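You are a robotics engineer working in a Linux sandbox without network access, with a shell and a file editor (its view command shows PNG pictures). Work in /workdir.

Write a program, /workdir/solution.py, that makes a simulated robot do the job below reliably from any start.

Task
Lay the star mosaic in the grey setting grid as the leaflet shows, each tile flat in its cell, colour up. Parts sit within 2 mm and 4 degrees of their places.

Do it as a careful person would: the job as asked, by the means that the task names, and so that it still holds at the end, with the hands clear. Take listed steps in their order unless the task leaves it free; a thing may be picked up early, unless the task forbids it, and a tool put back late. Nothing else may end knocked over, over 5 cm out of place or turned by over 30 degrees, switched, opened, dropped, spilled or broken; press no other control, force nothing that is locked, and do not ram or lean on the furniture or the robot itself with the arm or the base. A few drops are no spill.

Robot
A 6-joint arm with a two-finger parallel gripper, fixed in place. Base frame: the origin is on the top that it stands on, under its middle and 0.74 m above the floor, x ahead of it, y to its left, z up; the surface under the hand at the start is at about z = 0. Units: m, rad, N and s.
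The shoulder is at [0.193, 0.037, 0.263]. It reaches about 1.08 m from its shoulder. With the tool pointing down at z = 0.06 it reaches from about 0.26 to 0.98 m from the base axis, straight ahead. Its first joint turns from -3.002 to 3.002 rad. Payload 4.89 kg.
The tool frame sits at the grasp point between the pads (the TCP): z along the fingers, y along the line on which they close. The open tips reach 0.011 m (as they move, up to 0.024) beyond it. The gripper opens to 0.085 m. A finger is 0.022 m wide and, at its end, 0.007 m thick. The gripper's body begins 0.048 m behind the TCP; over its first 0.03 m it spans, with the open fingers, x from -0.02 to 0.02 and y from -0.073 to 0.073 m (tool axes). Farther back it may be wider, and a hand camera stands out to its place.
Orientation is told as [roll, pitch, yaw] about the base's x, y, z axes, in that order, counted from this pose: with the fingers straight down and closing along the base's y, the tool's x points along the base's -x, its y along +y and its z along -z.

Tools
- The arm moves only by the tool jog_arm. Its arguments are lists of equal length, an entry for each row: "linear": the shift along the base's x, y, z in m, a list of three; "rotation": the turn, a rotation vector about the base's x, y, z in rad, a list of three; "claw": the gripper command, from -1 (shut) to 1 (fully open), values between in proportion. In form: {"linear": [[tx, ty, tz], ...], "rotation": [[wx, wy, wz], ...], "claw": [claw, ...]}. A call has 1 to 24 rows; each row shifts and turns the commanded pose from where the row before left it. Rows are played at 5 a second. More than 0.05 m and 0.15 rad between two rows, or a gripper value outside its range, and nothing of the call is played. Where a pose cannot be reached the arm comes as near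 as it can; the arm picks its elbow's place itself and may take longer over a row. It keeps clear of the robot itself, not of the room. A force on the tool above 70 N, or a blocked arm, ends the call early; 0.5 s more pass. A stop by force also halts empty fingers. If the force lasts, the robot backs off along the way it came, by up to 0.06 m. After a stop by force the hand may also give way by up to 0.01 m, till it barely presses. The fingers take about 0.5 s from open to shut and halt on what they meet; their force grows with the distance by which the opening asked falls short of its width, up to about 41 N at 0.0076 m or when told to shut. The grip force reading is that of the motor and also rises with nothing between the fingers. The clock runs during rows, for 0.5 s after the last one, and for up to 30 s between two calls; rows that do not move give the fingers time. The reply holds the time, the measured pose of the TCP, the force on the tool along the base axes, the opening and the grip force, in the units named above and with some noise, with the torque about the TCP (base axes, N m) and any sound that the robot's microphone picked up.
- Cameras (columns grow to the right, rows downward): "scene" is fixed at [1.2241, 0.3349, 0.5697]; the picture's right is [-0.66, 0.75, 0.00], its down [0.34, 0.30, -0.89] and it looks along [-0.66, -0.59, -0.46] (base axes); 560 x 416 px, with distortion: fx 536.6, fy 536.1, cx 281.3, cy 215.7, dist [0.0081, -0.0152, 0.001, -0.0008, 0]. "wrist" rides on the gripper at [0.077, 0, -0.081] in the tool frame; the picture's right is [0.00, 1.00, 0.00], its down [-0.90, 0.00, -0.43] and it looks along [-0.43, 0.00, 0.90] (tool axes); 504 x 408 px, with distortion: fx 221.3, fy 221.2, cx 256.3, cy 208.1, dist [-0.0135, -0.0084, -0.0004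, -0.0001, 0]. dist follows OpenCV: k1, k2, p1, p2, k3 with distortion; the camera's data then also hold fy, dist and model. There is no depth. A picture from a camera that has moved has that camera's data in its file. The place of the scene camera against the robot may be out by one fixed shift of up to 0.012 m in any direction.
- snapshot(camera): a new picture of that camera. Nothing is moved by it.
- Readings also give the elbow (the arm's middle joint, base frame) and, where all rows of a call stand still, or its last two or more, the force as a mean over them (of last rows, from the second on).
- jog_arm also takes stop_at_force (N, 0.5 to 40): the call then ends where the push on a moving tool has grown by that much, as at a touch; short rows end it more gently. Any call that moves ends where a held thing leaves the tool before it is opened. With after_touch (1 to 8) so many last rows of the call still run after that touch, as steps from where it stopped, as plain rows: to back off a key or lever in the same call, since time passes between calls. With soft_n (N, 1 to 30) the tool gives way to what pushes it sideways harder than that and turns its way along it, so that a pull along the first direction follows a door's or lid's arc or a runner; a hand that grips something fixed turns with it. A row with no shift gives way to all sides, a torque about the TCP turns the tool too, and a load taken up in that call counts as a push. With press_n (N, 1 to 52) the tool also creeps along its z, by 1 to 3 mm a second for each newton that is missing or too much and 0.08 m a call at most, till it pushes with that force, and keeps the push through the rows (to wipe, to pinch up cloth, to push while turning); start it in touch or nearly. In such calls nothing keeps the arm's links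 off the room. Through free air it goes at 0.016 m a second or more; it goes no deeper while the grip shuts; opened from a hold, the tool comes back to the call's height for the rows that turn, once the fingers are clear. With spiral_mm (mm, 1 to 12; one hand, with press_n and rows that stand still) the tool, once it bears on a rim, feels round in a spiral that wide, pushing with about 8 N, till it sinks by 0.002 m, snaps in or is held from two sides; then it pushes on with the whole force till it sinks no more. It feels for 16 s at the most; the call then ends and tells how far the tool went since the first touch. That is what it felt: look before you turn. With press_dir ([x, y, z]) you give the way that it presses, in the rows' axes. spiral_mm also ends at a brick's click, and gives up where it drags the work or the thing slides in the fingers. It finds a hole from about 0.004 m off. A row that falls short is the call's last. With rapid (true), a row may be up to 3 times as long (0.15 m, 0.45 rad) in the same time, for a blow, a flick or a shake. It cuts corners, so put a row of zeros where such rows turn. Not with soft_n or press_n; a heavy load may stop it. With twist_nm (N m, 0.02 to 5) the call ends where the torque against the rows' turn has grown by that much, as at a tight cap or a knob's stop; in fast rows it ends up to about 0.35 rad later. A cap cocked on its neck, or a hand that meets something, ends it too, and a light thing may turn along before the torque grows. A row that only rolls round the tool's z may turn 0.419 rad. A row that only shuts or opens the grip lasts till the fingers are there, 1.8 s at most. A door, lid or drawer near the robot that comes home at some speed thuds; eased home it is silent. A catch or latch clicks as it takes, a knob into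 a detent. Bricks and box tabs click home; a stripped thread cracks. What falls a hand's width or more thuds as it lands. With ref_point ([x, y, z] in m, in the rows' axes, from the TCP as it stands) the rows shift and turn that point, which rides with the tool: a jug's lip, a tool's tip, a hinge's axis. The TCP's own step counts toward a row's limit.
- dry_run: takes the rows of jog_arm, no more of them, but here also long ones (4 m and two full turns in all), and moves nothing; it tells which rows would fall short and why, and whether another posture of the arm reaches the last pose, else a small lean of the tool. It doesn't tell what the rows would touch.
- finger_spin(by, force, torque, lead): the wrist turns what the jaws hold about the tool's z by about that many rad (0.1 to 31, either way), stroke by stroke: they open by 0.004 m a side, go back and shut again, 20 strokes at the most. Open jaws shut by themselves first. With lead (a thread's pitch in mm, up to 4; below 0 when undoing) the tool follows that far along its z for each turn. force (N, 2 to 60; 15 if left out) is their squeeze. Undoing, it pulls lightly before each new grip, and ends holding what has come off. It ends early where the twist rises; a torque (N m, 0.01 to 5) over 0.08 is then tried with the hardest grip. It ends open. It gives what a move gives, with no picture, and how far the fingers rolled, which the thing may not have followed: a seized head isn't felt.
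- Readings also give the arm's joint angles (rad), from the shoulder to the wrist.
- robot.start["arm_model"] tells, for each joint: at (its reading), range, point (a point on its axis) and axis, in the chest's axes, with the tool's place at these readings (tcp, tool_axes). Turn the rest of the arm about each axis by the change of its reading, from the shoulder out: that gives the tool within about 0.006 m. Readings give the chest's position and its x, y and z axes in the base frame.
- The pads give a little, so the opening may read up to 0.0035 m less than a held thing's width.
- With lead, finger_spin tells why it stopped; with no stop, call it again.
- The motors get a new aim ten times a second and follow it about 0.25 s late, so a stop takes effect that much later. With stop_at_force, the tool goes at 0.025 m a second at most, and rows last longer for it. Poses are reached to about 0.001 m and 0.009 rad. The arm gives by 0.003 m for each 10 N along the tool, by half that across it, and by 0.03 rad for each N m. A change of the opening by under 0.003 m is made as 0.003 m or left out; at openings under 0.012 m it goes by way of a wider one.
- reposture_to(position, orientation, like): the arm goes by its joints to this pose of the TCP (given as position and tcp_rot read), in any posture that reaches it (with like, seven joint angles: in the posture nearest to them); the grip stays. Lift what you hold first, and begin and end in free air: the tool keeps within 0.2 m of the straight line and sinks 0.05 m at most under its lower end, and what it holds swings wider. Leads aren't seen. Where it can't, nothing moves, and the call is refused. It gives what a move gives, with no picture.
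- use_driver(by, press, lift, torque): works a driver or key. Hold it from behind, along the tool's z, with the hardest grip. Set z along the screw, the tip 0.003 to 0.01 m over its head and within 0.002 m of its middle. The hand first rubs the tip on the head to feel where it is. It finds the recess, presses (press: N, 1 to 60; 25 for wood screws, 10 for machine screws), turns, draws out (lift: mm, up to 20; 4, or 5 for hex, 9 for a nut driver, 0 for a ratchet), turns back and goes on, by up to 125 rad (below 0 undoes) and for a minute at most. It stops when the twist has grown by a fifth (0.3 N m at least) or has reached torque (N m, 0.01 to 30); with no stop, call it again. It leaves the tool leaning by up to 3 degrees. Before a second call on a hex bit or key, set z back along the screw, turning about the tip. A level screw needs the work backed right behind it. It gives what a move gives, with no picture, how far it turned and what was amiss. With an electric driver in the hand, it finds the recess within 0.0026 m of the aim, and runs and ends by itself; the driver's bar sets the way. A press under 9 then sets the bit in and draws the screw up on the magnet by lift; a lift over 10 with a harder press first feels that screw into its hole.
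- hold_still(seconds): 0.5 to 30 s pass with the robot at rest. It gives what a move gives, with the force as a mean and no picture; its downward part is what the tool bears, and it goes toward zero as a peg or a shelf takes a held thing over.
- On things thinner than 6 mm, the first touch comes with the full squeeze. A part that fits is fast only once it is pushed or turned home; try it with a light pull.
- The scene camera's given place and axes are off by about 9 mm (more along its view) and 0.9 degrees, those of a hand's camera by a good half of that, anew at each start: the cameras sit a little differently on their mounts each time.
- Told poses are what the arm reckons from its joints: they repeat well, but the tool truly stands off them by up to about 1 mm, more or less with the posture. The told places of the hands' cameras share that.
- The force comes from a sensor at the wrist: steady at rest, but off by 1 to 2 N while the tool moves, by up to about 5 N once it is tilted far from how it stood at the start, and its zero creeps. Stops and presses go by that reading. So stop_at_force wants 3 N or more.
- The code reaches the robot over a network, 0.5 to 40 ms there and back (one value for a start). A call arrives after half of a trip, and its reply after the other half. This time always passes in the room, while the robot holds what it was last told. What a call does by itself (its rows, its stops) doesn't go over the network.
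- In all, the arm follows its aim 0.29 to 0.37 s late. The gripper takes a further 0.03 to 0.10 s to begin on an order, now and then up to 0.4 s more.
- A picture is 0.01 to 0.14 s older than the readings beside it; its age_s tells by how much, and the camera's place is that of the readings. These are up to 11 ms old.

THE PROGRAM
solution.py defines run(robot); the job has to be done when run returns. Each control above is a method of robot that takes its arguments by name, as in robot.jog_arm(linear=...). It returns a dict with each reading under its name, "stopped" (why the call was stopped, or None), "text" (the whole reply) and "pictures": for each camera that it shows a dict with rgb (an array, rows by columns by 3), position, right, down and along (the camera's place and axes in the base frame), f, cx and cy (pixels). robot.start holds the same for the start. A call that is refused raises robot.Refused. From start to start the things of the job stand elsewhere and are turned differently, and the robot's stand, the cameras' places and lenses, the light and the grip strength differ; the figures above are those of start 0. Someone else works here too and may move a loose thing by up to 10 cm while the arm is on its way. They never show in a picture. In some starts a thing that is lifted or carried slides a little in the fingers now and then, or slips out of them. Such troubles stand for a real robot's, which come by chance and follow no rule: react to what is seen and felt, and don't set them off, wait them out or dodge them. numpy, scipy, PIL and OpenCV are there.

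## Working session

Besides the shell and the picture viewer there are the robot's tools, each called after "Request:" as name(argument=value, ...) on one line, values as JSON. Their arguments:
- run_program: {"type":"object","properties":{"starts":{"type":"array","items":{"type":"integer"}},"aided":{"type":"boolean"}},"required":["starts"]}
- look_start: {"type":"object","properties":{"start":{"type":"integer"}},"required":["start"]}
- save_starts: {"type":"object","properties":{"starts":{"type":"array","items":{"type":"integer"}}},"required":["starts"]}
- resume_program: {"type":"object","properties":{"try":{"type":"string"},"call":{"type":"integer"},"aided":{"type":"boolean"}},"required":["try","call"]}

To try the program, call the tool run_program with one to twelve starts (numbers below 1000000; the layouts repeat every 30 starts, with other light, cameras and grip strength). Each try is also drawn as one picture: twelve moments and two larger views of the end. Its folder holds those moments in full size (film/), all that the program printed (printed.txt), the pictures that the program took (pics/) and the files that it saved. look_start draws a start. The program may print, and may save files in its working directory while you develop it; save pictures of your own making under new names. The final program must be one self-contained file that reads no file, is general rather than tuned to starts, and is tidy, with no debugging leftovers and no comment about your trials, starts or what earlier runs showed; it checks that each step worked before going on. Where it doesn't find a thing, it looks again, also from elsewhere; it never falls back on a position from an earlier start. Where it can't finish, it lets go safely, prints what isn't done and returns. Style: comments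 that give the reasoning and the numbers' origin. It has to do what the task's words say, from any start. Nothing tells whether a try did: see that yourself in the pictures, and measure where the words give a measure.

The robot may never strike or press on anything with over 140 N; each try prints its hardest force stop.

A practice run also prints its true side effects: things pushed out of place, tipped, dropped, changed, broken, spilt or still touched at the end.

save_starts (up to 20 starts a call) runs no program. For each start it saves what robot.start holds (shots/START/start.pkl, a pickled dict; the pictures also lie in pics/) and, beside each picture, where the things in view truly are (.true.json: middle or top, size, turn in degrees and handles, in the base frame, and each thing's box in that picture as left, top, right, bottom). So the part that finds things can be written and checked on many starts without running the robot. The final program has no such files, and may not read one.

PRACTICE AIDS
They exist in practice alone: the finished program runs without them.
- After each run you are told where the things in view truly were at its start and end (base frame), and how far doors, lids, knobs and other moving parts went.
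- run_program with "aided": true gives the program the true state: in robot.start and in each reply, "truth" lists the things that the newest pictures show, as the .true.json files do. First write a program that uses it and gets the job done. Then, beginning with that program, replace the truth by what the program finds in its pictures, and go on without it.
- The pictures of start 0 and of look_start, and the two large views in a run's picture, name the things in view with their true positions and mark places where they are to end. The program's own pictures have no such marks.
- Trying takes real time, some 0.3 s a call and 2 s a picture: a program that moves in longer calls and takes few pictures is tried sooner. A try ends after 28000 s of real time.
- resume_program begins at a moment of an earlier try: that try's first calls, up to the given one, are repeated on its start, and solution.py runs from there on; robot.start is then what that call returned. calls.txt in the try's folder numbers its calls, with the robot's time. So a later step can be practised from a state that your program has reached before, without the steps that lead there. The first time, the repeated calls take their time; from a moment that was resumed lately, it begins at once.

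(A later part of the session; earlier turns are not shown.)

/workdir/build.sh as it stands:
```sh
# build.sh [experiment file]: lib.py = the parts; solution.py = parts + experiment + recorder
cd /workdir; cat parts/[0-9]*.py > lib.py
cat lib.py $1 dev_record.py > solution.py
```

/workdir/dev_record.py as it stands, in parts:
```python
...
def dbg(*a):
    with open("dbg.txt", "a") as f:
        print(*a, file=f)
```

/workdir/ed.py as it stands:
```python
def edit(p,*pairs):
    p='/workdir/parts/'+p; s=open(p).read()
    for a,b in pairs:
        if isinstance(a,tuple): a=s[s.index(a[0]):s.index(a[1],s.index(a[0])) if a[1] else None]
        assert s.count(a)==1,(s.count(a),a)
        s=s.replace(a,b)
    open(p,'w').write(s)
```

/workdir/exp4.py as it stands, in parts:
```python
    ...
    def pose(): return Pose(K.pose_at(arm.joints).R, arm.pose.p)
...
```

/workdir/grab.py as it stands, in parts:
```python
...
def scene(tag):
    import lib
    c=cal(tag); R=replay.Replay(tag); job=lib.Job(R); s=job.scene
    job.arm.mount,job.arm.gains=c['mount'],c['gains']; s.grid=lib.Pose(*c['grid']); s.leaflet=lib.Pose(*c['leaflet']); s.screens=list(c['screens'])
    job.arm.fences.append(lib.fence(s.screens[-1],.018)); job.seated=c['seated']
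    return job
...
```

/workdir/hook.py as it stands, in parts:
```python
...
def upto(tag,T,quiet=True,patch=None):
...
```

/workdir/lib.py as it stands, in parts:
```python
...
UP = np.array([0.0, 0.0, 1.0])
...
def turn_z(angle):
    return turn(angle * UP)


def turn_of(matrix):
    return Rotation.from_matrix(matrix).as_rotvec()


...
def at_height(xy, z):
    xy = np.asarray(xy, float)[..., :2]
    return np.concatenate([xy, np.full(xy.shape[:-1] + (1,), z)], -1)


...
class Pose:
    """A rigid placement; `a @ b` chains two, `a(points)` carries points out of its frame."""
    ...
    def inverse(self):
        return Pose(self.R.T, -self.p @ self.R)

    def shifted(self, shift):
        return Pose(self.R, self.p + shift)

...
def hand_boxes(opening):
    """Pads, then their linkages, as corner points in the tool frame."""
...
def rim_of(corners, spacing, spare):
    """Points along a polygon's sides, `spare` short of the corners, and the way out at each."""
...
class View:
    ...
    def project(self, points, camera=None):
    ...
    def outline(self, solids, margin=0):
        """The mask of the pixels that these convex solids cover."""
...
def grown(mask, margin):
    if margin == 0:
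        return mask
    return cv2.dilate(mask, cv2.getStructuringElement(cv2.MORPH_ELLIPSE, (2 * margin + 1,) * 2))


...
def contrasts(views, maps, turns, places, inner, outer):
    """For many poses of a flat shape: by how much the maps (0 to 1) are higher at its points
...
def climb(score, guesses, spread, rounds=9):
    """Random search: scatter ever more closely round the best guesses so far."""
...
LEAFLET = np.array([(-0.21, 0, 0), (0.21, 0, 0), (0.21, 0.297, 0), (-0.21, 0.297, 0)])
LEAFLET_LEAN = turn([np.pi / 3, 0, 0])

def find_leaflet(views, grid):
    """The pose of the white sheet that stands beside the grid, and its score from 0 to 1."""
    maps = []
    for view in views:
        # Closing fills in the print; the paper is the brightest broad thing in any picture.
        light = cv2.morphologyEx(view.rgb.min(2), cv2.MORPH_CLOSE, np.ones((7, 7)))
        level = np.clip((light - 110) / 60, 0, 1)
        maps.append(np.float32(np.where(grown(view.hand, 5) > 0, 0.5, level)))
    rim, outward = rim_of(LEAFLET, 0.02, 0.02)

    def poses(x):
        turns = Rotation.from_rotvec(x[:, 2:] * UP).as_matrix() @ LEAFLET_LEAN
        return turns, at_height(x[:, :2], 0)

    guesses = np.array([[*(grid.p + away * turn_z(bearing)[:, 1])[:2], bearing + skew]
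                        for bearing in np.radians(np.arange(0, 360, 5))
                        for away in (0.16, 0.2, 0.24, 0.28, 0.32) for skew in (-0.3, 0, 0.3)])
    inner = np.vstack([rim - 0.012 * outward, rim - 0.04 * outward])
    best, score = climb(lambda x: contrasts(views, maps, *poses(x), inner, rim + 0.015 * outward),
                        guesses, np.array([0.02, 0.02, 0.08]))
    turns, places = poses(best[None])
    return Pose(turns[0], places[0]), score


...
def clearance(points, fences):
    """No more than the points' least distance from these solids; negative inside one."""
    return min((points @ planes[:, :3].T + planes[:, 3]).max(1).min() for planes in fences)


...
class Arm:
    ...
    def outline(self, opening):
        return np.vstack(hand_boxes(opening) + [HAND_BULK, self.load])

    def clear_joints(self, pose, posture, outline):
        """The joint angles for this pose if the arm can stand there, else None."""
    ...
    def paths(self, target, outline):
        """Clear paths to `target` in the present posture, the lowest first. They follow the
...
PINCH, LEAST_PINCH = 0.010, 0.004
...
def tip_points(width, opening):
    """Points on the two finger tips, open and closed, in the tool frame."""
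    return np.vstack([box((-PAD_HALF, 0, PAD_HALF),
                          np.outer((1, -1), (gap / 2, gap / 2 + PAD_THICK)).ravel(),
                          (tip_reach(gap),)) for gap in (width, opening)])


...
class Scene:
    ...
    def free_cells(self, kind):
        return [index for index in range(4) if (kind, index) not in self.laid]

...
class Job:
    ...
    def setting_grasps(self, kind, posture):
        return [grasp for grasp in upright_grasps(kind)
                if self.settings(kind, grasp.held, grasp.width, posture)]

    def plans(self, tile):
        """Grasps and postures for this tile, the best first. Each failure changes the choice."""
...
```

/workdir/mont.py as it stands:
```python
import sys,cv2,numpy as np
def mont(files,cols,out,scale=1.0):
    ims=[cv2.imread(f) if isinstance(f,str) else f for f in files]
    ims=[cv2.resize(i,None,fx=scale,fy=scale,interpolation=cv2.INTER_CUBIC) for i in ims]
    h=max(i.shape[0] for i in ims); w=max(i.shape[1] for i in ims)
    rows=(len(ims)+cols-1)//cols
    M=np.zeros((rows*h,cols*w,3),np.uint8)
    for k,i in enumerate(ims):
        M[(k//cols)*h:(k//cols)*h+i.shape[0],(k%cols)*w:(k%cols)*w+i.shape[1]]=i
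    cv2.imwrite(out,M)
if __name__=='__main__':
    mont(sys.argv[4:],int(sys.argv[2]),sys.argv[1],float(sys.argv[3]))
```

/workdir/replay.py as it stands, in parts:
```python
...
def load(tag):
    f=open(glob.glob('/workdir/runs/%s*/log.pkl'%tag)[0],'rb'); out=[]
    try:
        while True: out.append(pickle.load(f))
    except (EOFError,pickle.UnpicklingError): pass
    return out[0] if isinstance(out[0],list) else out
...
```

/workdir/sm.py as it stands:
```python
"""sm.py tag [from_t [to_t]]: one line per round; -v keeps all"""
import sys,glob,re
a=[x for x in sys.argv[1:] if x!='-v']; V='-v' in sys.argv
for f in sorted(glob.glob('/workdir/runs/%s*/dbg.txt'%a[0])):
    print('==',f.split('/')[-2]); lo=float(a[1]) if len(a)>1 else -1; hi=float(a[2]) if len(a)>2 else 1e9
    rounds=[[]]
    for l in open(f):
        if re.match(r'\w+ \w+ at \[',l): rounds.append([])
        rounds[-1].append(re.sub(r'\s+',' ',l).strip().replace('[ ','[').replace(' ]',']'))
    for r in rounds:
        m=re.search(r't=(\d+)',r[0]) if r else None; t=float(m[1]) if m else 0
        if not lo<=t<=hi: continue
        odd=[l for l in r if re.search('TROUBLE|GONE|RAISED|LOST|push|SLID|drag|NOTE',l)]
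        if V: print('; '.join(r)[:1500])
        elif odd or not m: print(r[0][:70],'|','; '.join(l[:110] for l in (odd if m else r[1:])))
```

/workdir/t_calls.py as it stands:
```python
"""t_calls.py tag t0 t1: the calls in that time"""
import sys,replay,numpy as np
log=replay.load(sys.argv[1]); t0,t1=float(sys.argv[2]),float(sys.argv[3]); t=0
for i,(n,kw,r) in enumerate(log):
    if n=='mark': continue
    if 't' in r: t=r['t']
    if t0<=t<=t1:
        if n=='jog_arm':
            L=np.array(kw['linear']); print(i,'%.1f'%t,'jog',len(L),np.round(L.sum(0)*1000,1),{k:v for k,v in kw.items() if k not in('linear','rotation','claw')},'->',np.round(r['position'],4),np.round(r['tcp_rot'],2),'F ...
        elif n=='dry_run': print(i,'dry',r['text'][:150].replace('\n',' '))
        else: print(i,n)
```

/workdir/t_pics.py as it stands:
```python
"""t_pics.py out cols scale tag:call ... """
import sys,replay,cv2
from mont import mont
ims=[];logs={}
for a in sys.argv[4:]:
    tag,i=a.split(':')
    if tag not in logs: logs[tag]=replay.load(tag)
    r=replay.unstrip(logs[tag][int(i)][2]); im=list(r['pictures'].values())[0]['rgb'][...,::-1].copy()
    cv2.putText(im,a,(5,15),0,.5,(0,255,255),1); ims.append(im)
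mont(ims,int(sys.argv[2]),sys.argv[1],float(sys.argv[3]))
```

```bash
cd /workdir; python t_calls.py 019_start111 355 378 | cut -c1-300 | head -14;  python t_calls.py 019_start74 216 231 | cut -c1-300 | head -14; python sm.py 019_start74 200 220 -v | cut -c1-600
```

```text
237 355.2 jog 17 [ -0.1   0.  -70.1] {'stop_at_force': 4} -> [ 0.7386 -0.2635  0.0472] [-0.84  0.   -1.21] F [0.3, 0.9, 2.0] w 0.0281 stopped in row 11: the force on the tool changed by as much as was asked; the commanded pose now lie
238 356.5 jog 2 [0. 0. 0.] {} -> [ 0.7386 -0.2635  0.0471] [-0.84  0.   -1.21] F [0.2, 1.3, 1.6] w 0.0336 None
239 357.5 jog 2 [0. 0. 0.] {} -> [ 0.7386 -0.2635  0.0471] [-0.84  0.   -1.21] F [0.2, 0.8, 1.4] w 0.0415 None
240 359.0 jog 5 [52.3 19.7 50.4] {} -> [ 0.7759 -0.2483  0.0845] [-0.83 -0.   -1.21] F [0.5, 1.0, 0.7] w 0.0415 None
241 360.2 jog 2 [0. 0. 0.] {} -> [ 0.7758 -0.2484  0.0845] [-0.83 -0.   -1.21] F [0.7, 1.1, 1.1] w 0.0476 None
242 361.1 jog 3 [15.2  5.8 14.7] {} -> [ 0.7769 -0.2478  0.0865] [-0.83 -0.   -1.21] F [0.4, 1.1, 1.0] w 0.0476 None
243 362.3 jog 2 [0. 0. 0.] {} -> [ 0.7769 -0.2478  0.0865] [-0.83 -0.   -1.21] F [0.4, 1.2, 0.6] w 0.0536 None
244 363.1 jog 3 [14.6  5.6 14.2] {} -> [ 0.7771 -0.2466  0.0886] [-0.83 -0.   -1.21] F [1.0, 1.2, 0.7] w 0.0536 None
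245 364.4 jog 2 [0. 0. 0.] {} -> [ 0.7771 -0.2466  0.0886] [-0.83 -0.   -1.21] F [0.6, 1.6, 0.5] w 0.06 None
246 365.2 jog 3 [13.8  5.3 13.6] {} -> [ 0.7782 -0.2453  0.0905] [-0.83 -0.   -1.2 ] F [-0.1, 1.5, 0.6] w 0.06 None
247 366.5 jog 2 [0. 0. 0.] {} -> [ 0.7782 -0.2453  0.0905] [-0.83 -0.   -1.2 ] F [-0.2, 1.6, 0.8] w 0.0661 None
248 367.3 jog 2 [13.   5.1 12.9] {} -> [ 0.78   -0.2444  0.0928] [-0.82 -0.01 -1.2 ] F [0.0, 1.2, 0.6] w 0.0661 None
249 368.6 jog 2 [0. 0. 0.] {} -> [ 0.78   -0.2444  0.0927] [-0.82 -0.01 -1.2 ] F [0.0, 1.4, 0.8] w 0.0728 None
250 369.4 jog 2 [11.7  4.6 11.7] {} -> [ 0.7803 -0.2429  0.0947] [-0.82 -0.01 -1.2 ] F [0.2, 1.5, 0.8] w 0.0728 None
141 216.2 jog 2 [0. 0. 0.] {} -> [ 0.7402 -0.5596  0.1404] [ 0.    0.   -2.31] F [0.5, 0.2, 0.1] w 0.0852 None
142 dry every row is in reach
143 218.5 jog 2 [ 0.5  0.8 -3.2] {} -> [ 0.7409 -0.5589  0.1372] [ 0.    0.   -2.31] F [0.4, -0.2, 0.1] w 0.0852 None
144 snapshot
145 dry every row is in reach
146 224.2 jog 24 [12.3 31.9  2.2] {} -> [ 0.7527 -0.5269  0.1393] [ 0.  -0.   0.3] F [-0.1, -0.2, 0.3] w 0.0852 None
147 227.5 jog 13 [ 5.3 16.4  1.1] {} -> [ 0.7579 -0.5099  0.1407] [ 0.   -0.01  1.62] F [0.3, -0.2, 0.3] w 0.0852 None
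148 snapshot
149 230.0 jog 2 [0. 0. 0.] {} -> [ 0.7579 -0.51    0.1407] [ 0.   -0.01  1.62] F [0.1, -0.1, 0.1] w 0.0852 None
== 019_start74
blue diamond at [0.759 -0.543 0.015] t=202 f0 0.49; try 0.0 1.00 0.91 1 tilt 16 low 1.0; follow 0.86 2 tilt 17; TROUBLE a blue diamond cannot be reached
blue diamond at [0.759 -0.538 0.024] t=216 f1 1.00; try 0.0 1.00 0.90 1 tilt 17 low 2.4; follow 0.87 2 tilt 16; TROUBLE a blue diamond cannot be reached
```

```bash
cd /workdir; cat > t_why.py <<'E'
"""t_why.py tag T: why the plans of the tile nearest the hand fail"""
import sys,hook,numpy as np,collections
m,job,views=hook.upto(sys.argv[1],float(sys.argv[2]))
arm=job.arm; P=np.array([float(x) for x in sys.argv[3:5]])
tile=min(job.scene.tiles,key=lambda t:np.linalg.norm(t.pose.p[:2]-P))
print(tile.kind.name,np.round(tile.pose.p,4),np.round(tile.pose.R[:,2],2),tile.failures,'posture',arm.posture,np.round(arm.joints,2),'load',len(arm.load),'barred',len(job.barred),'free',job.scene.free_cells(tile.kind))
clutter=job.scene.clutter([o for o in job.scene.tiles if o is not tile and tile.failures<4]); why=collections.Counter()
for g,p in job.plans(tile):
    tool=tile.pose@g.tool; f=tool(m.tip_points(g.width,g.opening)); rest=tool(np.vstack(m.hand_boxes(g.opening)[2:]+[m.HAND_BULK])); o=arm.outline(g.opening)
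    st=tool.shifted(-m.STAND_OFF*tool.R[:,2])
    w='finger' if m.clearance(f,clutter)<0 else 'rest' if m.clearance(rest,clutter)<0 else 'low' if rest[:,2].min()<.014 else 'joints' if any(arm.clear_joints(q,p,o) is None for q in(tool,st)) else 'posture' if p!=arm.posture else 'path' if not list(arm.paths(st,o)) else 'ok'
    why[(g.upright,p,w)]+=1
print(dict(why))
print([len(job.setting_grasps(tile.kind,p)) for p in(1,-1)])
E
python t_why.py 019_start107 424 .324 .218;  python t_why.py 019_start74 216 .759 -.538; python t_why.py 019_start72 395 .36 .347; python sm.py 019_start107 390 430 -v | cut -c1-700
```

```text
time
yellow diamond [0.3236 0.2182 0.0243] [-0.08  0.33  0.94] 2 posture -1 [ 0.23  0.29  2.11 -0.74 -1.57 -0.69] load 0 barred 0 free [3]
{(False, 1, 'finger'): 406, (False, 1, 'rest'): 6, (False, -1, 'finger'): 406, (False, -1, 'rest'): 6}
[4, 4]
time
blue diamond [ 0.7591 -0.5383  0.024 ] [ 0.   -0.29  0.96] 1 posture 1 [-0.84  1.13  0.61  1.74  1.57  1.47] load 0 barred 0 free [0]
{(False, 1, 'joints'): 367, (False, 1, 'low'): 152, (False, 1, 'rest'): 20, (False, -1, 'joints'): 367, (False, -1, 'low'): 152, (False, -1, 'rest'): 20}
[4, 4]
time
yellow diamond [0.3588 0.3478 0.0277] [0. 0. 1.] 1 posture 1 [ 0.61  0.24  2.17  2.41  1.57 -0.92] load 0 barred 0 free [0, 1, 2]
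{(True, 1, 'joints'): 4, (True, -1, 'joints'): 4, (False, 1, 'joints'): 230, (False, 1, 'rest'): 11, (False, 1, 'low'): 29, (False, -1, 'joints'): 230, (False, -1, 'rest'): 11, (False, -1, 'low'): 29}
[4, 4]
== 019_start107
yellow diamond at [0.356 0.171 0.044] t=391 f0 1.00; follow 0.00 1 tilt 0; try 0.0 0.97 0.93 1 tilt 0 low 6.9; follow 0.70 2 tilt 11; try 0.0 0.97 0.57 2 tilt 0 low 4.8; try 0.25 0.99 0.55 2 tilt 34 low 2.3; body 0.91 tilt 8 glaze 0.00; follow 0.68 3 tilt 9; try 0.0 0.97 0.69 3 tilt 9 low -1.9; try 0.25 1.00 0.66 3 tilt 0 low 0.8; TROUBLE a yellow diamond cannot be reached
yellow diamond at [0.321 0.215 0.018] t=411 f1 1.00; try 0.0 0.97 0.83 1 tilt 0 low 9.7; try 0.25 1.00 0.87 1 tilt 6 low 9.0; follow 0.75 2 tilt 18; try 0.0 0.97 0.71 2 tilt 8 low 0.7; try 0.25 0.99 0.78 2 tilt 20 low 2.7; TROUBLE a yellow diamond cannot be reached
yellow diamond at [0.324 0.218 0.024] t=424 f2 1.00; try 0.0 0.98 0.79 1 tilt 10 low 12.5; try 0.25 0.99 0.87 1 tilt 25 low -3.7; follow 0.79 2 tilt 19; try 0.0 0.95 0.64 2 tilt 16 low 4.4; try 0.25 1.00 0.59 2 tilt 9 low 6.5; TROUBLE a yellow diamond cannot be reached
```

```bash
cd /workdir; cat >> t_why.py <<'E'
print('leaflet',np.round(job.scene.leaflet.p,3),np.round(job.scene.leaflet.R[:,0],2),np.round(job.scene.leaflet.R[:,2],2),'ends',np.round(job.scene.leaflet(m.LEAFLET[:2]),3).tolist())
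print([(t.kind.name[0],np.round(t.pose.p,3).tolist(),round(float(t.trust),2)) for t in job.scene.tiles if np.linalg.norm(t.pose.p-tile.pose.p)<.07])
print('fences',[round(float(m.clearance(tile.pose.p[None]+[[0,0,.03]],[f])),3) for f in arm.fences])
E
python t_why.py 019_start107 476 .324 .218 | tail -5;  python t_why.py 019_start74 216 .759 -.538 | tail -3; python t_why.py 019_start72 395 .36 .347 | tail -3; python t_pics.py v/a.png 3 1 019_start107:259 019_start107:263 019_start74:144; ls runs/019_start72/film
```

```text
{(False, 1, 'finger'): 432, (False, 1, 'rest'): 6, (False, -1, 'finger'): 432, (False, -1, 'rest'): 6}
[4, 4]
leaflet [0.522 0.229 0.   ] [ 0.7  -0.72  0.  ] [-0.62 -0.6   0.5 ] ends [[0.376, 0.379, 0.0], [0.669, 0.079, 0.0]]
[('y', [0.324, 0.218, 0.025], 1.0)]
fences [0.272, 0.159, 0.263, 0.389, 0.139]
leaflet [ 0.496 -0.548  0.   ] [-1.    0.02  0.  ] [0.02 0.87 0.5 ] ends [[0.706, -0.552, 0.0], [0.286, -0.543, 0.0]]
[('b', [0.759, -0.538, 0.024], 1.0)]
fences [0.806, 0.594, 0.797, 0.824, 0.022]
leaflet [0.51  0.238 0.   ] [ 0.72 -0.69  0.  ] [-0.6  -0.63  0.5 ] ends [[0.358, 0.382, 0.0], [0.662, 0.093, 0.0]]
[('y', [0.359, 0.348, 0.028], 1.0)]
fences [0.388, 0.203, 0.38, 0.443, 0.032]
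00_0s.png
01_26s.png
02_61s.png
03_89s.png
04_126s.png
05_162s.png
06_237s.png
07_298s.png
08_421s.png
09_523s.png
10_679s.png
11_720s.png
```

View /workdir/v/a.png

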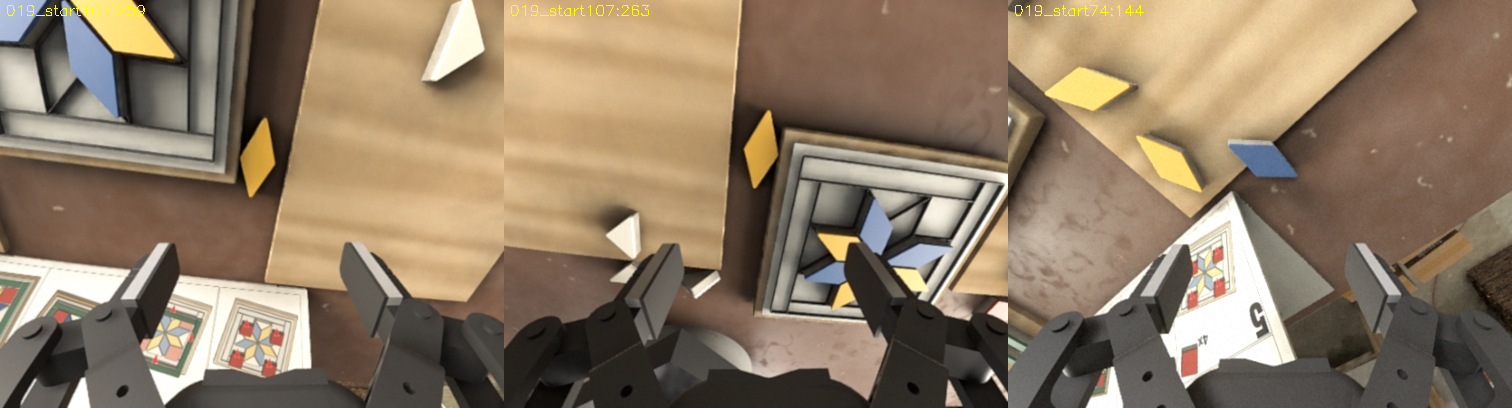

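```bash
cd /workdir; python - <<'E'
import re,glob
for f in sorted(glob.glob('runs/019*/dbg.txt')):
    L=open(f).read().split('\n'); kind=''
    for i,l in enumerate(L):
        if re.match(r'\w+ \w+ at',l): kind=l[:8]+re.search(r't=\d+',l)[0]
        m=re.match(r'\s+held (\S+) .* loose (\S+) ',l)
        if m and (float(m[2])>float(m[1])+.08 or float(m[1])<.5):
            print(f[9:17],kind,re.sub(r'\s+',' ',l),'|',' '.join(re.sub(r'\s+',' ',x)[:34] for x in L[i+1:i+4] if re.search('stop|park|SEAT',x)))
E
```

```text
start107 yellow dt=303  held 0.68 [ 0.66 0.36 -0.01] 0.8 loose 0.95 [-1.4 -1.2 0.3] [ 6.6 -0.5 0.1] |  park [0.502 0.152 0. ] True 1.9
start112 yellow dt=198  held 0.62 [ 1.72 -1.26 -0.04] 2.4 loose 0.87 [-0.1 0.2 -0.8] [-2.1 -2.8 -0.5] |  stop True [-0.18 0.03 9.48] -1.3  SEAT 0.2 
start112 yellow dt=264  held 0.64 [ 0.33 1.01 -0.04] -3.0 loose 0.85 [ 0.3 -0.5 -0.7] [ 1.5 -0.7 1.1] |  stop True [-0.01 0.13 9.54] 1.8  SEAT 0.1 
start112 white trt=489  held 0.71 [-1.26 0.29 0.01] 0.0 loose 0.82 [-0.6 -0.3 -0.5] [ 2.4 -1.3 -0.8] |  stop True [0.16 0.31 9.23] -7.0  SEAT -0.0 
start112 white trt=521  held 0.81 [ 0.08 0.22 -0.01] -0.6 loose 0.94 [-0.8 -0.5 -0.6] [ 2.5 -1.6 -1. ] |  stop True [0.25 0.35 6.36] -0.6  SEAT 0.2 
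start112 red squat=592  held 0.48 [ 0.8 -2.64 -0.03] 1.0 loose 0.90 [ 0. -0.2 -0.8] [-2.9 0.9 0.4] |  park [ 0.424 -0.112 0. ] True 5.0
start112 green bat=802  held 0.59 [-0.07 -0.26 0.06] -0.6 loose 0.68 [-0.1 -0.2 1.6] [ 1.6 -0.9 -0.1] |  park [ 0.399 -0.138 0. ] True 1.4
start112 green bat=858  held 0.70 [0.23 0.02 0.03] 0.3 loose 0.79 [ 0.1 -0.1 1.1] [0.9 0.8 0.1] |  stop True [ 0.4 0.19 11.27] 1.7  SEAT -0.0 
start115 green bat=789  held 0.54 [-0.32 -0.45 -0.02] -3.9 loose 0.72 [ 0.2 -0.2 0.7] [ 0.1 -5.1 -0.6] |  park [ 0.512 -0.15 0. ] True 5.0
start115 green bat=821  held 0.69 [ 0.17 0.22 -0.03] -3.2 loose 0.92 [-0. -0.2 -1.6] [ 0.8 0.6 -0.1] |  stop True [ 0.04 -0.22 10.54] -3.  SEAT 0.0 
start116 blue diat=122  held 0.73 [-0.99 0.34 -0.03] 2.7 loose 0.82 [ 0.3 -0.2 -0.3] [ 2. 1.5 -0.5] |  stop True [-0.39 -0.17 5.3 ] 1.3  SEAT -0.3 
start116 blue diat=249  held 0.57 [ 1.99 -1. -0.03] 1.2 loose 0.69 [ 0. 0.3 -0.5] [-0.7 -1.9 -0.6] |  stop True [-0.51 0.79 4.67] 0.7  SEAT -0.2 
start116 white trt=649  held 0.87 [-1.15 0.03 0.01] -2.6 loose 0.96 [-0.8 -0.1 -0.5] [ 1.6 -0.3 -1.1] |  stop True [ 0.15 -0.25 9.18] -0.1  SEAT -0.0 
start116 red squat=859  held 0.29 [ 0.78 -0. -0.01] -0.1 loose 0.88 [ 1.4 0.7 -2.2] [ 1.5 -1.6 -0.5] |  park [ 0.103 -0.377 0. ] True 2.1
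start116 red squat=919  held 0.51 [-0.7 1.98 -0.04] -0.8 loose 0.88 [-0.2 0.1 -0.6] [ 2.5 1. -0.5] |  stop True [ 0. -0.3 8.9] 1.1  SEAT -0.1 
start116 green bat=1138  held 0.67 [-0.09 -0.32 0.06] -0.0 loose 0.84 [-0.3 -0. 1.8] [ 0.9 -0.8 -0. ] |  park [ 0.103 -0.377 0. ] True 0.5
start116 green bat=1168  held 0.73 [-0.06 -0.25 0.06] -3.0 loose 0.88 [-0.1 -0.1 1. ] [ 1. -0.1 -0. ] |  stop True [ 0.31 -0.54 9.99] 1.5  SEAT -0.2 
start61/ white trt=453  held 0.85 [ 0.5 -0.74 0.02] -0.3 loose 0.94 [-0.4 0.3 0.4] [-1.8 -1.9 0.1] |  stop True [-0. -0.32 10.08] 0.2  SEAT -0.1 
start69/ yellow dt=258  held 0.66 [-0.7 -1.38 -0.06] -5.2 loose 0.89 [-0.2 0.7 -1. ] [-2.6 0.6 1.2] |  stop True [-0.78 0.2 9.6 ] -2.5  SEAT -0.0 
start69/ white trt=347  held 0.84 [ 0.54 0.35 -0. ] 0.8 loose 0.94 [ 0.8 -0.3 -0.6] [2.3 0.7 1.1] |  stop True [-0.65 0.38 6.35] 2.8  SEAT -0.2 
start69/ red squat=726  held 0.83 [-0. 0.33 0.03] 1.5 loose 0.93 [-0. -0. 0.] [ 0.6 -1.4 -0.5] |  stop True [-0.07 -0.35 9.34] 3.8  SEAT -0.0 
start69/ green bat=809  held 0.78 [-0.32 -0.13 0.07] -0.3 loose 0.87 [ 0.1 -0. -0.1] [0. 0.5 0. ] |  stop True [-0.2 -0.35 9.1 ] -4.6  SEAT 0.2 
start72/ blue diat=269  held 0.74 [-0.69 -1.27 -0.05] -4.2 loose 0.93 [-0.2 0.6 -0.7] [-2. 1.8 1.3] |  stop True [-0.6 0.78 4.5 ] -6.1  SEAT -0.3 
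start72/ yellow dt=339  held 0.67 [-0.89 -0.24 -0.01] 0.9 loose 0.94 [1.1 0.9 0.3] [-5.6 0.5 -0. ] |  stop True [0.31 0.3 9.3 ] 1.0  SEAT -0.3 
start74/ blue diat=49  held 0.59 [-0.43 -1.64 -0.03] -0.5 loose 0.83 [-0.1 0.2 -0.9] [-3.9 0.5 0.6] |  stop True [-0.76 0.19 6.52] -3.5  SEAT 0.2 
start92/ blue diat=176  held 0.71 [-0.01 -0.07 0.01] 7.3 loose 0.80 [-0.1 0. 0. ] [0.5 0. 0.4] |  stop True [-0.05 0.21 -0.6 ] -1.2  SEAT -0.2 
```

```bash
cd /workdir; for t in 92 116 112 115; do python sm.py 019_start$t 1 2000 | cut -c1-210 | head -24; done
```

```text
== 019_start92
red square at [0.468 -0.176 0.027] t=638 f0 0.79 | TROUBLE the arm did not get through: stopped in row 7: the held thing left the tool; the commanded pose is now
red square at [0.517 -0.127 0.028] t=729 f0 0.78 | TROUBLE the arm did not get through: stopped in row 6: the held thing left the tool; the commanded pose is now
green bar at [0.728 -0.17 0.025] t=1069 f0 0.62 | TROUBLE the arm did not get through: stopped in row 6: the held thing left the tool; the commanded pose is now
green bar at [0.373 -0.212 0.016] t=1239 f0 1.00 | TROUBLE the arm did not get through: stopped in row 6: the held thing left the tool; the commanded pose is now
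== 019_start116
blue diamond at [0.447 0.34 0.025] t=174 f0 0.54 | TROUBLE the arm did not get through: stopped in row 10: the held thing left the tool; the commanded pose is no
yellow diamond at [0.497 0.161 0.02] t=483 f0 0.64 | TROUBLE the arm did not get through: stopped in row 6: the held thing left the tool; the commanded pose is now
red square at [0.275 -0.431 0.028] t=958 f0 0.73 | TROUBLE the arm did not get through: stopped in row 6: the held thing left the tool; the commanded pose is now
== 019_start112
green bar at [0.815 -0.224 0.024] t=887 f0 0.73 | TROUBLE the arm did not get through: stopped in row 5: the held thing left the tool; the commanded pose is now
== 019_start115
```

```bash
cd /workdir; python t_calls.py 019_start92 0 2000 | grep -n "jog" | grep -i "above\|70 N\|blocked" | cut -c1-420; python sm.py 019_start92 1060 1400 -v | cut -c1-900
```

```text
772:771 1342.3 jog 12 [ -0.1   0.1 -20. ] {'stop_at_force': 4} -> [0.3128 0.0218 0.0644] [0.   0.01 2.3 ] F [0.7, 0.7, 0.0] w 0.0179 stopped in row 6: the force on the tool passed its limit at 70 N (the readings are from after the st
== 019_start92
green bar at [0.728 -0.17 0.025] t=1069 f0 0.62; try 0.0 0.90 0.77 1 tilt 0 low 7.3; try 0.25 0.94 0.78 1 tilt 28 low 11.9; follow 0.77 2 tilt 8; try 0.0 1.00 0.77 2 tilt 6 low -0.0; try 0.25 1.00 0.77 2 tilt 9 low -0.8; grip 1 cost 1.11 0.0179 34.0 [-0.4 -0.5 -0.4] tilt 6; TROUBLE the arm did not get through: stopped in row 6: the held thing left the tool; the commanded pose is now the measured one
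green bar at [0.735 -0.171 0.02] t=1118 f1 1.00; try 0.0 0.80 0.78 1 tilt 0 low 7.7; try 0.25 0.82 0.84 1 tilt 26 low 9.3; follow 0.79 2 tilt 11; try 0.0 1.00 0.80 2 tilt 9 low -1.1; try 0.25 1.00 0.80 2 tilt 11 low -1.0; grip 1 cost 1.15 0.0185 35.1 [-0.2 -0.1 -0.2] tilt 9; park [0.373 -0.211 0.] True 0.3
green bar at [0.373 -0.211 0.016] t=1162 f0 1.00; try 0.0 0.99 0.90 1 tilt 4 low 0.1; follow 0.86 2 tilt 0; felt -0.9 top 16.0 fit 0.84; grip up -1 cost 0.00 0.0179 35.4 [-0.1 -0.1 -0.1] tilt 0; held 0.74 [0.56 -0.01 0.01] -3.0 loose 0.75 [0. 0. -0.] [1.8 0.1 -0.1]; cell 2 [0.01 -1.05 -3.22]; stop True [0.56 -0.04 13.] -4.5; held 0.72 [0.02 -0.09 -0.02] -0.1 loose 0.71 [0.1 -0.2 -0.5] [0.6 0.3 0.1]; cell 2 [0.04 -0.28 -0.55]; stop True [-0.45 -1.02 12.52] 4.2; held 0.76 [0.09 0.12 0.02] 0.9 loose 0.78 [0.1 -0. -0.2] [0.6 0.2 0.]; cell 2 [0.07 0.29 0.86]; stop True [0.25 0.38 12.78] -4.1; park [0.373 -0.212 0.] True 0.1
green bar at [0.373 -0.212 0.016] t=1239 f0 1.00; try 0.0 1.00 0.83 1 tilt 0 low 1.2; try 0.25 1.00 0.83 1 tilt 0 low 1.3; felt -1.0 top 16.2 fit 0.80; grip up -1 cost 0.00 0.0179 32.5 [0.1 -0.2 0.1] tilt 0; TROUBLE the arm did not get through: stopped in row 6: the held thing left the tool; the commanded pose is now the measured one
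green bar at [0.373 -0.212 0.02] t=1256 f1 1.00; try 0.0 1.00 0.85 1 tilt 4 low 0.3; try 0.25 1.00 0.85 1 tilt 4 low 0.4; follow 0.80 2 tilt 0; try 0.0 1.00 0.80 2 tilt 0 low 0.5; try 0.25 1.00 0.80 2 tilt 0 low 0.5; felt -0.5 top 16.0 fit 0.85; grip up -1 cost 0.00 0.0179 30.6 [0.3 -0.3 0.2] tilt 0; held 0.78 [-0.12 0.15 0.01] -6.6 loose 0.80 [-0.1 -0.1 -0.3] [-0.4 -0.3 -0.1]; cell 2 [0.17 -0.03 -0.29]; stop True [-0.58 -0.58 13.48] -0.5; held 0.71 [-0.06 -0.23 0.] -1.7 loose 0.72 [-0. -0. -0.] [-0.4 -0. -0.]; cell 2 [-0.26 -0.03 0.25]; stop True [0.29 0.44 13.33] -0.9; held 0.77 [0.11 0.04 -0.02] -0.6 loose 0.77 [-0. 0.1 -0.3] [-0.1 -0.2 0.1]; cell 2 [-0.09 0.16 0.28]; stop True [0.07 0.14 12.83] -1.8; park [0.373 -0.212 0.] True 0.1
green bar at [0.373 -0.212 0.016] t=1310 f0 1.00; try 0.0 1.00 0.82 1 tilt 0 low 0.7; try 0.25 1.00 0.83 1 tilt 0 low 0.8; felt -0.6 top 16.1 fit 0.80; grip up -1 cost 0.00 0.0179 30.8 [-0.1 -0. 0.2] tilt 0; held 0.74 [-0.39 0.08 0.05] -2.0 loose 0.79 [-0.1 -0.2 0.] [-0.7 -0.2 -0.2]; cell 2 [0.24 0.2 0.1]; stop True [-0.59 -0.66 12.88] 1.5; held 0.76 [0.01 -0.15 0.04] -2.3 loose 0.76 [0.1 -0. 0.5] [-0.7 0.3 0.]; cell 2 [-0.11 -0.25 -0.37]; stop True [-0.55 -0.51 12.89] 3.0; held 0.82 [0.04 -0.08 0.03] -0.2 loose 0.82 [0. -0. 0.3] [1.4 0.1 0.]; cell 2 [0.09 0.12 0.17]; stop True [-0.4 0.15 13.06] -4.4; park [0.373 -0.212 0.] True 0.1
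green bar at [0.373 -0.212 0.016] t=1355 f0 1.00; try 0.0 1.00 0.85 1 tilt 0 low 1.1; felt -0.9 top 16.2 fit 0.82; grip up -1 cost 0.00 0.0179 31.3 [0.5 -0.4 -0.1] tilt 0; held 0.74 [-0.2 -0.03 0.01] -2.6 loose 0.78 [0. 0.1 0.1] [-2.3 0.1 0.]; cell 2 [0.06 0.11 0.2]; stop True [-0.68 -0.46 12.15] -2.5; SEAT 1.0; inspect b 3 0.56 1.1 1.1; inspect b 0 0.68 1.5 0.6; inspect b 1 0.80 0.7 -0.1; inspect b 2 0.70 1.1 -0.1; inspect y 3 0.64 1.0 0.2; inspect y 0 0.63 0.7 0.4; inspect y 2 0.62 1.6 -1.1; inspect y 1 0.72 1.4 -0.5; inspect w 1 1.00 0.4 -0.1; inspect w 0 0.94 0.2 -0.2; inspect w 3 0.85 0.3 0.0; inspect w 2 0.96 0.4 0.2; inspect r 3 0.69 0.9 0.1; inspect r 2 0.71 0.1 -0.1; inspect r 0 0.82 0.9 0.4; inspect r 1 0.76 0.5 0.1; inspect g 0 0.87 0.4 -0.4; inspect g 3 0.75 0.5 0.0; inspect g 1 0.82 0.4 0.2; inspect g 2 0.79 0.8 0.2
```

```bash
cd /workdir; python t_calls.py 019_start92 1336 1346 | cut -c1-520;python t_calls.py 019_start92 1370 1384 | cut -c1-220; python - <<'E'
import replay
log=replay.load('019_start92')
for i in (768,771):
    print(log[i][0],log[i][2].get('text','')[:900])
E
```

```text
765 1336.1 jog 12 [ -0.1   0.  -19.9] {'stop_at_force': 4} -> [0.3126 0.0211 0.0641] [0.01 0.01 2.3 ] F [-1.5, -0.1, 0.9] w 0.0179 stopped in row 7: the force on the tool changed by as much as was asked; the commanded pose now lies
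766 1337.2 jog 2 [0.6 0.5 8.1] {} -> [0.3134 0.0225 0.072 ] [0.  0.  2.3] F [0.5, 1.3, 0.1] w 0.0179 None
767 dry every row is in reach
768 1339.2 jog 6 [-0.1 -0.4  0.1] {} -> [0.3139 0.0224 0.072 ] [0.  0.  2.3] F [0.3, 1.3, 0.7] w 0.0179 None
769 snapshot
770 1340.5 jog 2 [-0.2 -0.3 -1.8] {} -> [0.3134 0.0215 0.0702] [0.   0.01 2.3 ] F [0.6, 1.4, 0.1] w 0.0179 None
771 1342.3 jog 12 [ -0.1   0.1 -20. ] {'stop_at_force': 4} -> [0.3128 0.0218 0.0644] [0.   0.01 2.3 ] F [0.7, 0.7, 0.0] w 0.0179 stopped in row 6: the force on the tool passed its limit at 70 N (the readings are from after the st
772 1343.4 jog 2 [ 0.4 -0.2  7.9] {} -> [0.3133 0.0207 0.0723] [0.   0.01 2.3 ] F [0.2, 1.7, -0.2] w 0.0179 None
773 dry every row is in reach
790 1371.2 jog 10 [-59.  232.3 -23.6] {} -> [0.3137 0.0214 0.0722] [-0.   0.   2.3] F [0.2, 1.3, 0.5] w 0.0179 None
791 snapshot
792 1372.5 jog 2 [-0.1  0.2 -1.7] {} -> [0.3136 0.0212 0.0707] [0.  0.  2.3] F [0.0, 1.2, 0.4] w 0.0179 None
793 1374.3 jog 12 [  0.1   0.  -20. ] {'stop_at_force': 4} -> [0.3132 0.0208 0.0641] [0.01 0.   2.3 ] F [-1.8, -0.7, 0.3] w 0.0179 stopped in row 6: the force on the tool changed by as much as was asked; the commanded po
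794 1375.7 jog 2 [0. 0. 0.] {} -> [0.3141 0.021  0.0641] [0.  0.  2.3] F [0.1, 1.1, 1.3] w 0.0244 None
795 1377.0 jog 3 [0.1 0.7 9.2] {} -> [0.3138 0.0221 0.0739] [0.  0.  2.3] F [0.5, 1.1, 0.5] w 0.0244 None
796 1378.3 jog 2 [0. 0. 0.] {} -> [0.3138 0.0221 0.0738] [0.  0.  2.3] F [0.5, 1.1, 0.4] w 0.0084 None
797 1380.2 jog 8 [  0.   -0.3 -13.3] {'stop_at_force': 4} -> [0.3132 0.0216 0.0653] [0.  0.  2.3] F [-0.2, 0.8, 1.6] w 0.0087 stopped in row 7: the force on the tool changed by as much as was asked; the commanded pose no
798 1381.5 jog 3 [ 0.   0.1 21. ] {} -> [0.3135 0.0218 0.0866] [0.  0.  2.3] F [-0.1, 1.3, 0.5] w 0.0087 None
799 dry every row is in reach
800 1383.3 jog 5 [46.6 81.6 77. ] {} -> [0.3602 0.103  0.1634] [ 0.  -0.   2.3] F [0.0, 0.7, 0.7] w 0.0851 None
801 snapshot
jog_arm t: 1339.2
position: [0.3139, 0.0224, 0.072]
tcp_rot: [0.003, 0.001, 2.304]
wrist_force: [0.3, 1.3, 0.7]
wrist_torque: [-0.2, 0.04, 0.02]
gripper_width: 0.0179
grip_force: 30.4
joint angles: [-0.463, 0.339, 0.0, 2.337, -0.468, -1.574, 0.377]
elbow: [0.1889, -0.0569, 0.664]
joints allow a turn about the tool's z of: [2.618, -3.316]
chest position: [-0.0, 0.0002, 0.2629]
chest axes: [[1.0, 0.0, 0.0], [0.0, 1.0, 0.0], [0.0, 0.0, 1.0]]
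jog_arm t: 1342.3
position: [0.3128, 0.0218, 0.0644]
tcp_rot: [0.0, 0.009, 2.297]
wrist_force: [0.7, 0.7, 0.0]
wrist_torque: [-0.09, 0.1, 0.0]
gripper_width: 0.0179
grip_force: 30.1
joint angles: [-0.468, 0.353, 0.0, 2.349, -0.431, -1.574, 0.377]
elbow: [0.194, -0.06, 0.6618]
joints allow a turn about the tool's z of: [2.618, -3.316]
chest position: [-0.0, 0.0002, 0.2629]
chest axes: [[1.0, 0.0, 0.0], [0.0, 1.0, 0.0], [0.0, 0.0, 1.0]]
stops so far: 1, the hardest at 70 N
stopped in row 6: the force on the tool passed its limit at 70 N (the readings are from after the stop); the commanded pose is now the measured one
```

View /workdir/runs/019_start92/film.png

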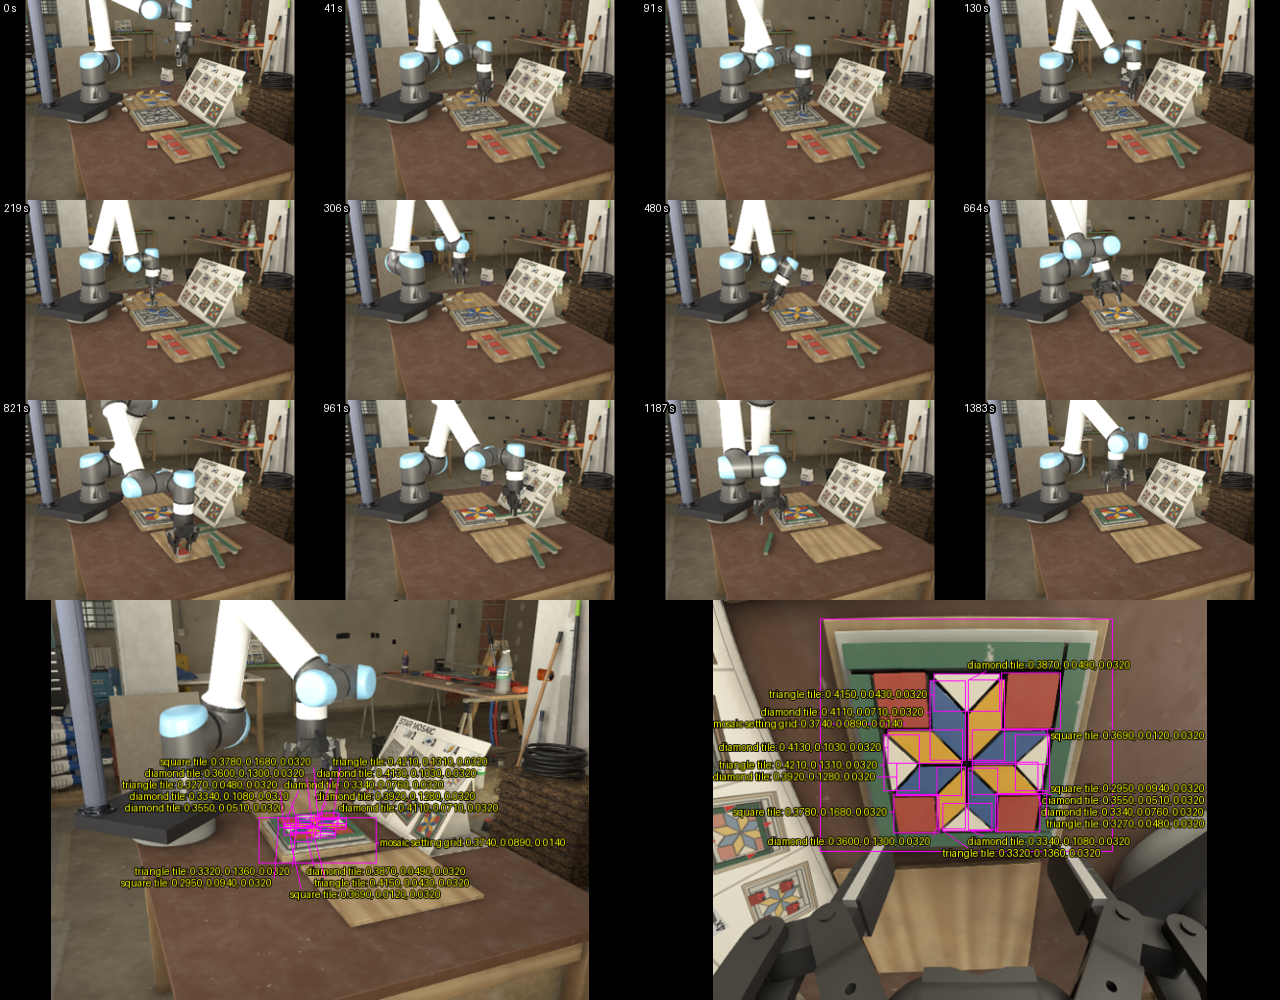

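```bash
cd /workdir
cat > /tmp/e.py <<'E'
from ed import edit
edit('45_tiles.py',
(('def find_leaflet(views, grid):',None),'''def fit_leaflet(views, guesses, margin):
    """The pose of the white sheet, to about `margin`, and its score from 0 to 1. Each guess
    is its x, y and yaw."""
    maps = []
    for view in views:
        # Closing fills in the print; the paper is the brightest broad thing in any picture.
        light = cv2.morphologyEx(view.rgb.min(2), cv2.MORPH_CLOSE, np.ones((7, 7)))
        level = np.clip((light - 110) / 60, 0, 1)
        maps.append(np.float32(np.where(grown(view.hand, 5) > 0, 0.5, level)))
    rim, outward = rim_of(LEAFLET, 0.02, 0.02)
    inner = np.vstack([rim - margin * outward, rim - 3 * margin * outward])
    outer = np.vstack([rim + margin * outward, rim + 1.5 * margin * outward])

    def poses(x):
        turns = Rotation.from_rotvec(x[:, 2:] * UP).as_matrix() @ LEAFLET_LEAN
        return turns, at_height(x[:, :2], 0)

    best, score = climb(lambda x: contrasts(views, maps, *poses(x), inner, outer),
                        np.array(guesses), np.array([0.02, 0.02, 0.08]), 14)
    turns, places = poses(best[None])
    return Pose(turns[0], places[0]), score


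def round_grid(grid):
    """Guesses for a leaflet that stands beside the grid and faces it."""
    return [[*(grid.p + away * turn_z(bearing)[:, 1])[:2], bearing + skew]
            for bearing in np.radians(np.arange(0, 360, 5))
            for away in (0.16, 0.2, 0.24, 0.28, 0.32) for skew in (-0.3, 0, 0.3)]
'''))
E
PYTHONPATH=/workdir python /tmp/e.py; sh build.sh; cat > t_leaf.py <<'E'
import sys,grab,lib,numpy as np,cv2
from lib import *
from mont import mont
ims=[]
for tag in sys.argv[1:]:
    c=grab.cal(tag); V=grab.views(tag,range(c['calls'])); vs=list(V.values()); L=Pose(*c['leaflet']); g=Pose(*c['grid'])
    x0=[*L.p[:2],np.arctan2(L.R[1,0],L.R[0,0])]
    F,s=fit_leaflet(vs,[x0],.003); F2,s2=fit_leaflet(vs[-2:],[x0],.003)
    d=L.inverse()@F; e=F.inverse()@F2
    print(tag,len(vs),np.round(1000*d.p,1),np.round(turn_of(d.R),3),'%.2f'%s,'surveys only',np.round(1000*e.p,1),np.round(turn_of(e.R),3),'%.2f'%s2,'rel grid',np.round(F.inverse()(g.p),3))
    for v in vs[-2:]:
        im=np.uint8(np.clip(v.rgb[...,::-1],0,255)).copy()
        for P,col in((L,(0,0,255)),(F,(0,255,0))):
            pts=np.vstack([np.linspace(a,b,30) for a,b in zip(LEAFLET,np.roll(LEAFLET,-1,0))])
            for u in v.project(P(pts)): cv2.circle(im,tuple(int(x) for x in np.clip(np.rint(u),-1e4,1e4)),1,col,-1)
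        ims.append(im)
mont(ims[:6],3,'v/a.png',1)
E
python t_leaf.py 019_start72 019_start74 019_start107 019_start61 019_start111 019_start116 019_start92 019_start115
```

```text
019_start72 19 [  5.9   6.2 -10.7] [-0.    -0.017 -0.01 ] 0.16 surveys only [ 2.3  0.9 -1.5] [ 0.    -0.018 -0.01 ] 0.22 rel grid [ 0.015 -0.083  0.193]
019_start74 11 [-1.  -2.1  3.7] [-0.     0.02   0.011] 0.10 surveys only [-1.4 -0.8  1.4] [ 0.    -0.005 -0.003] 0.10 rel grid [-0.011 -0.122  0.26 ]
019_start107 11 [-4.7  4.3 -7.4] [0.    0.01  0.006] 0.12 surveys only [-1.1 -0.5  0.9] [0.    0.002 0.001] 0.16 rel grid [ 0.01  -0.106  0.233]
019_start61 11 [-29.    2.6  -4.4] [0.    0.016 0.009] 0.09 surveys only [ 8.2 -8.9 15.3] [0.    0.091 0.052] 0.08 rel grid [-0.011 -0.13   0.272]
019_start111 13 [ 1.4  0.2 -0.4] [0.    0.015 0.008] 0.22 surveys only [-0.1  0.1 -0.1] [-0.     0.001  0.001] 0.27 rel grid [-0.007 -0.061  0.153]
019_start116 11 [-12.8   2.9  -5.1] [ 0.    -0.004 -0.002] 0.17 surveys only [ 3.3  0.6 -1. ] [-0.    -0.003 -0.002] 0.20 rel grid [ 0.004 -0.086  0.197]
019_start92 11 [-7.   0.4 -0.7] [-0.    -0.001 -0.001] 0.15 surveys only [ 0.4  0.5 -0.9] [ 0.    -0.014 -0.008] 0.20 rel grid [ 0.001 -0.086  0.199]
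019_start115 11 [-0.8  1.9 -3.3] [0.    0.045 0.026] 0.19 surveys only [ 0.2 -0.1  0.2] [-0.     0.001  0.   ] 0.22 rel grid [-0.014 -0.087  0.199]
```

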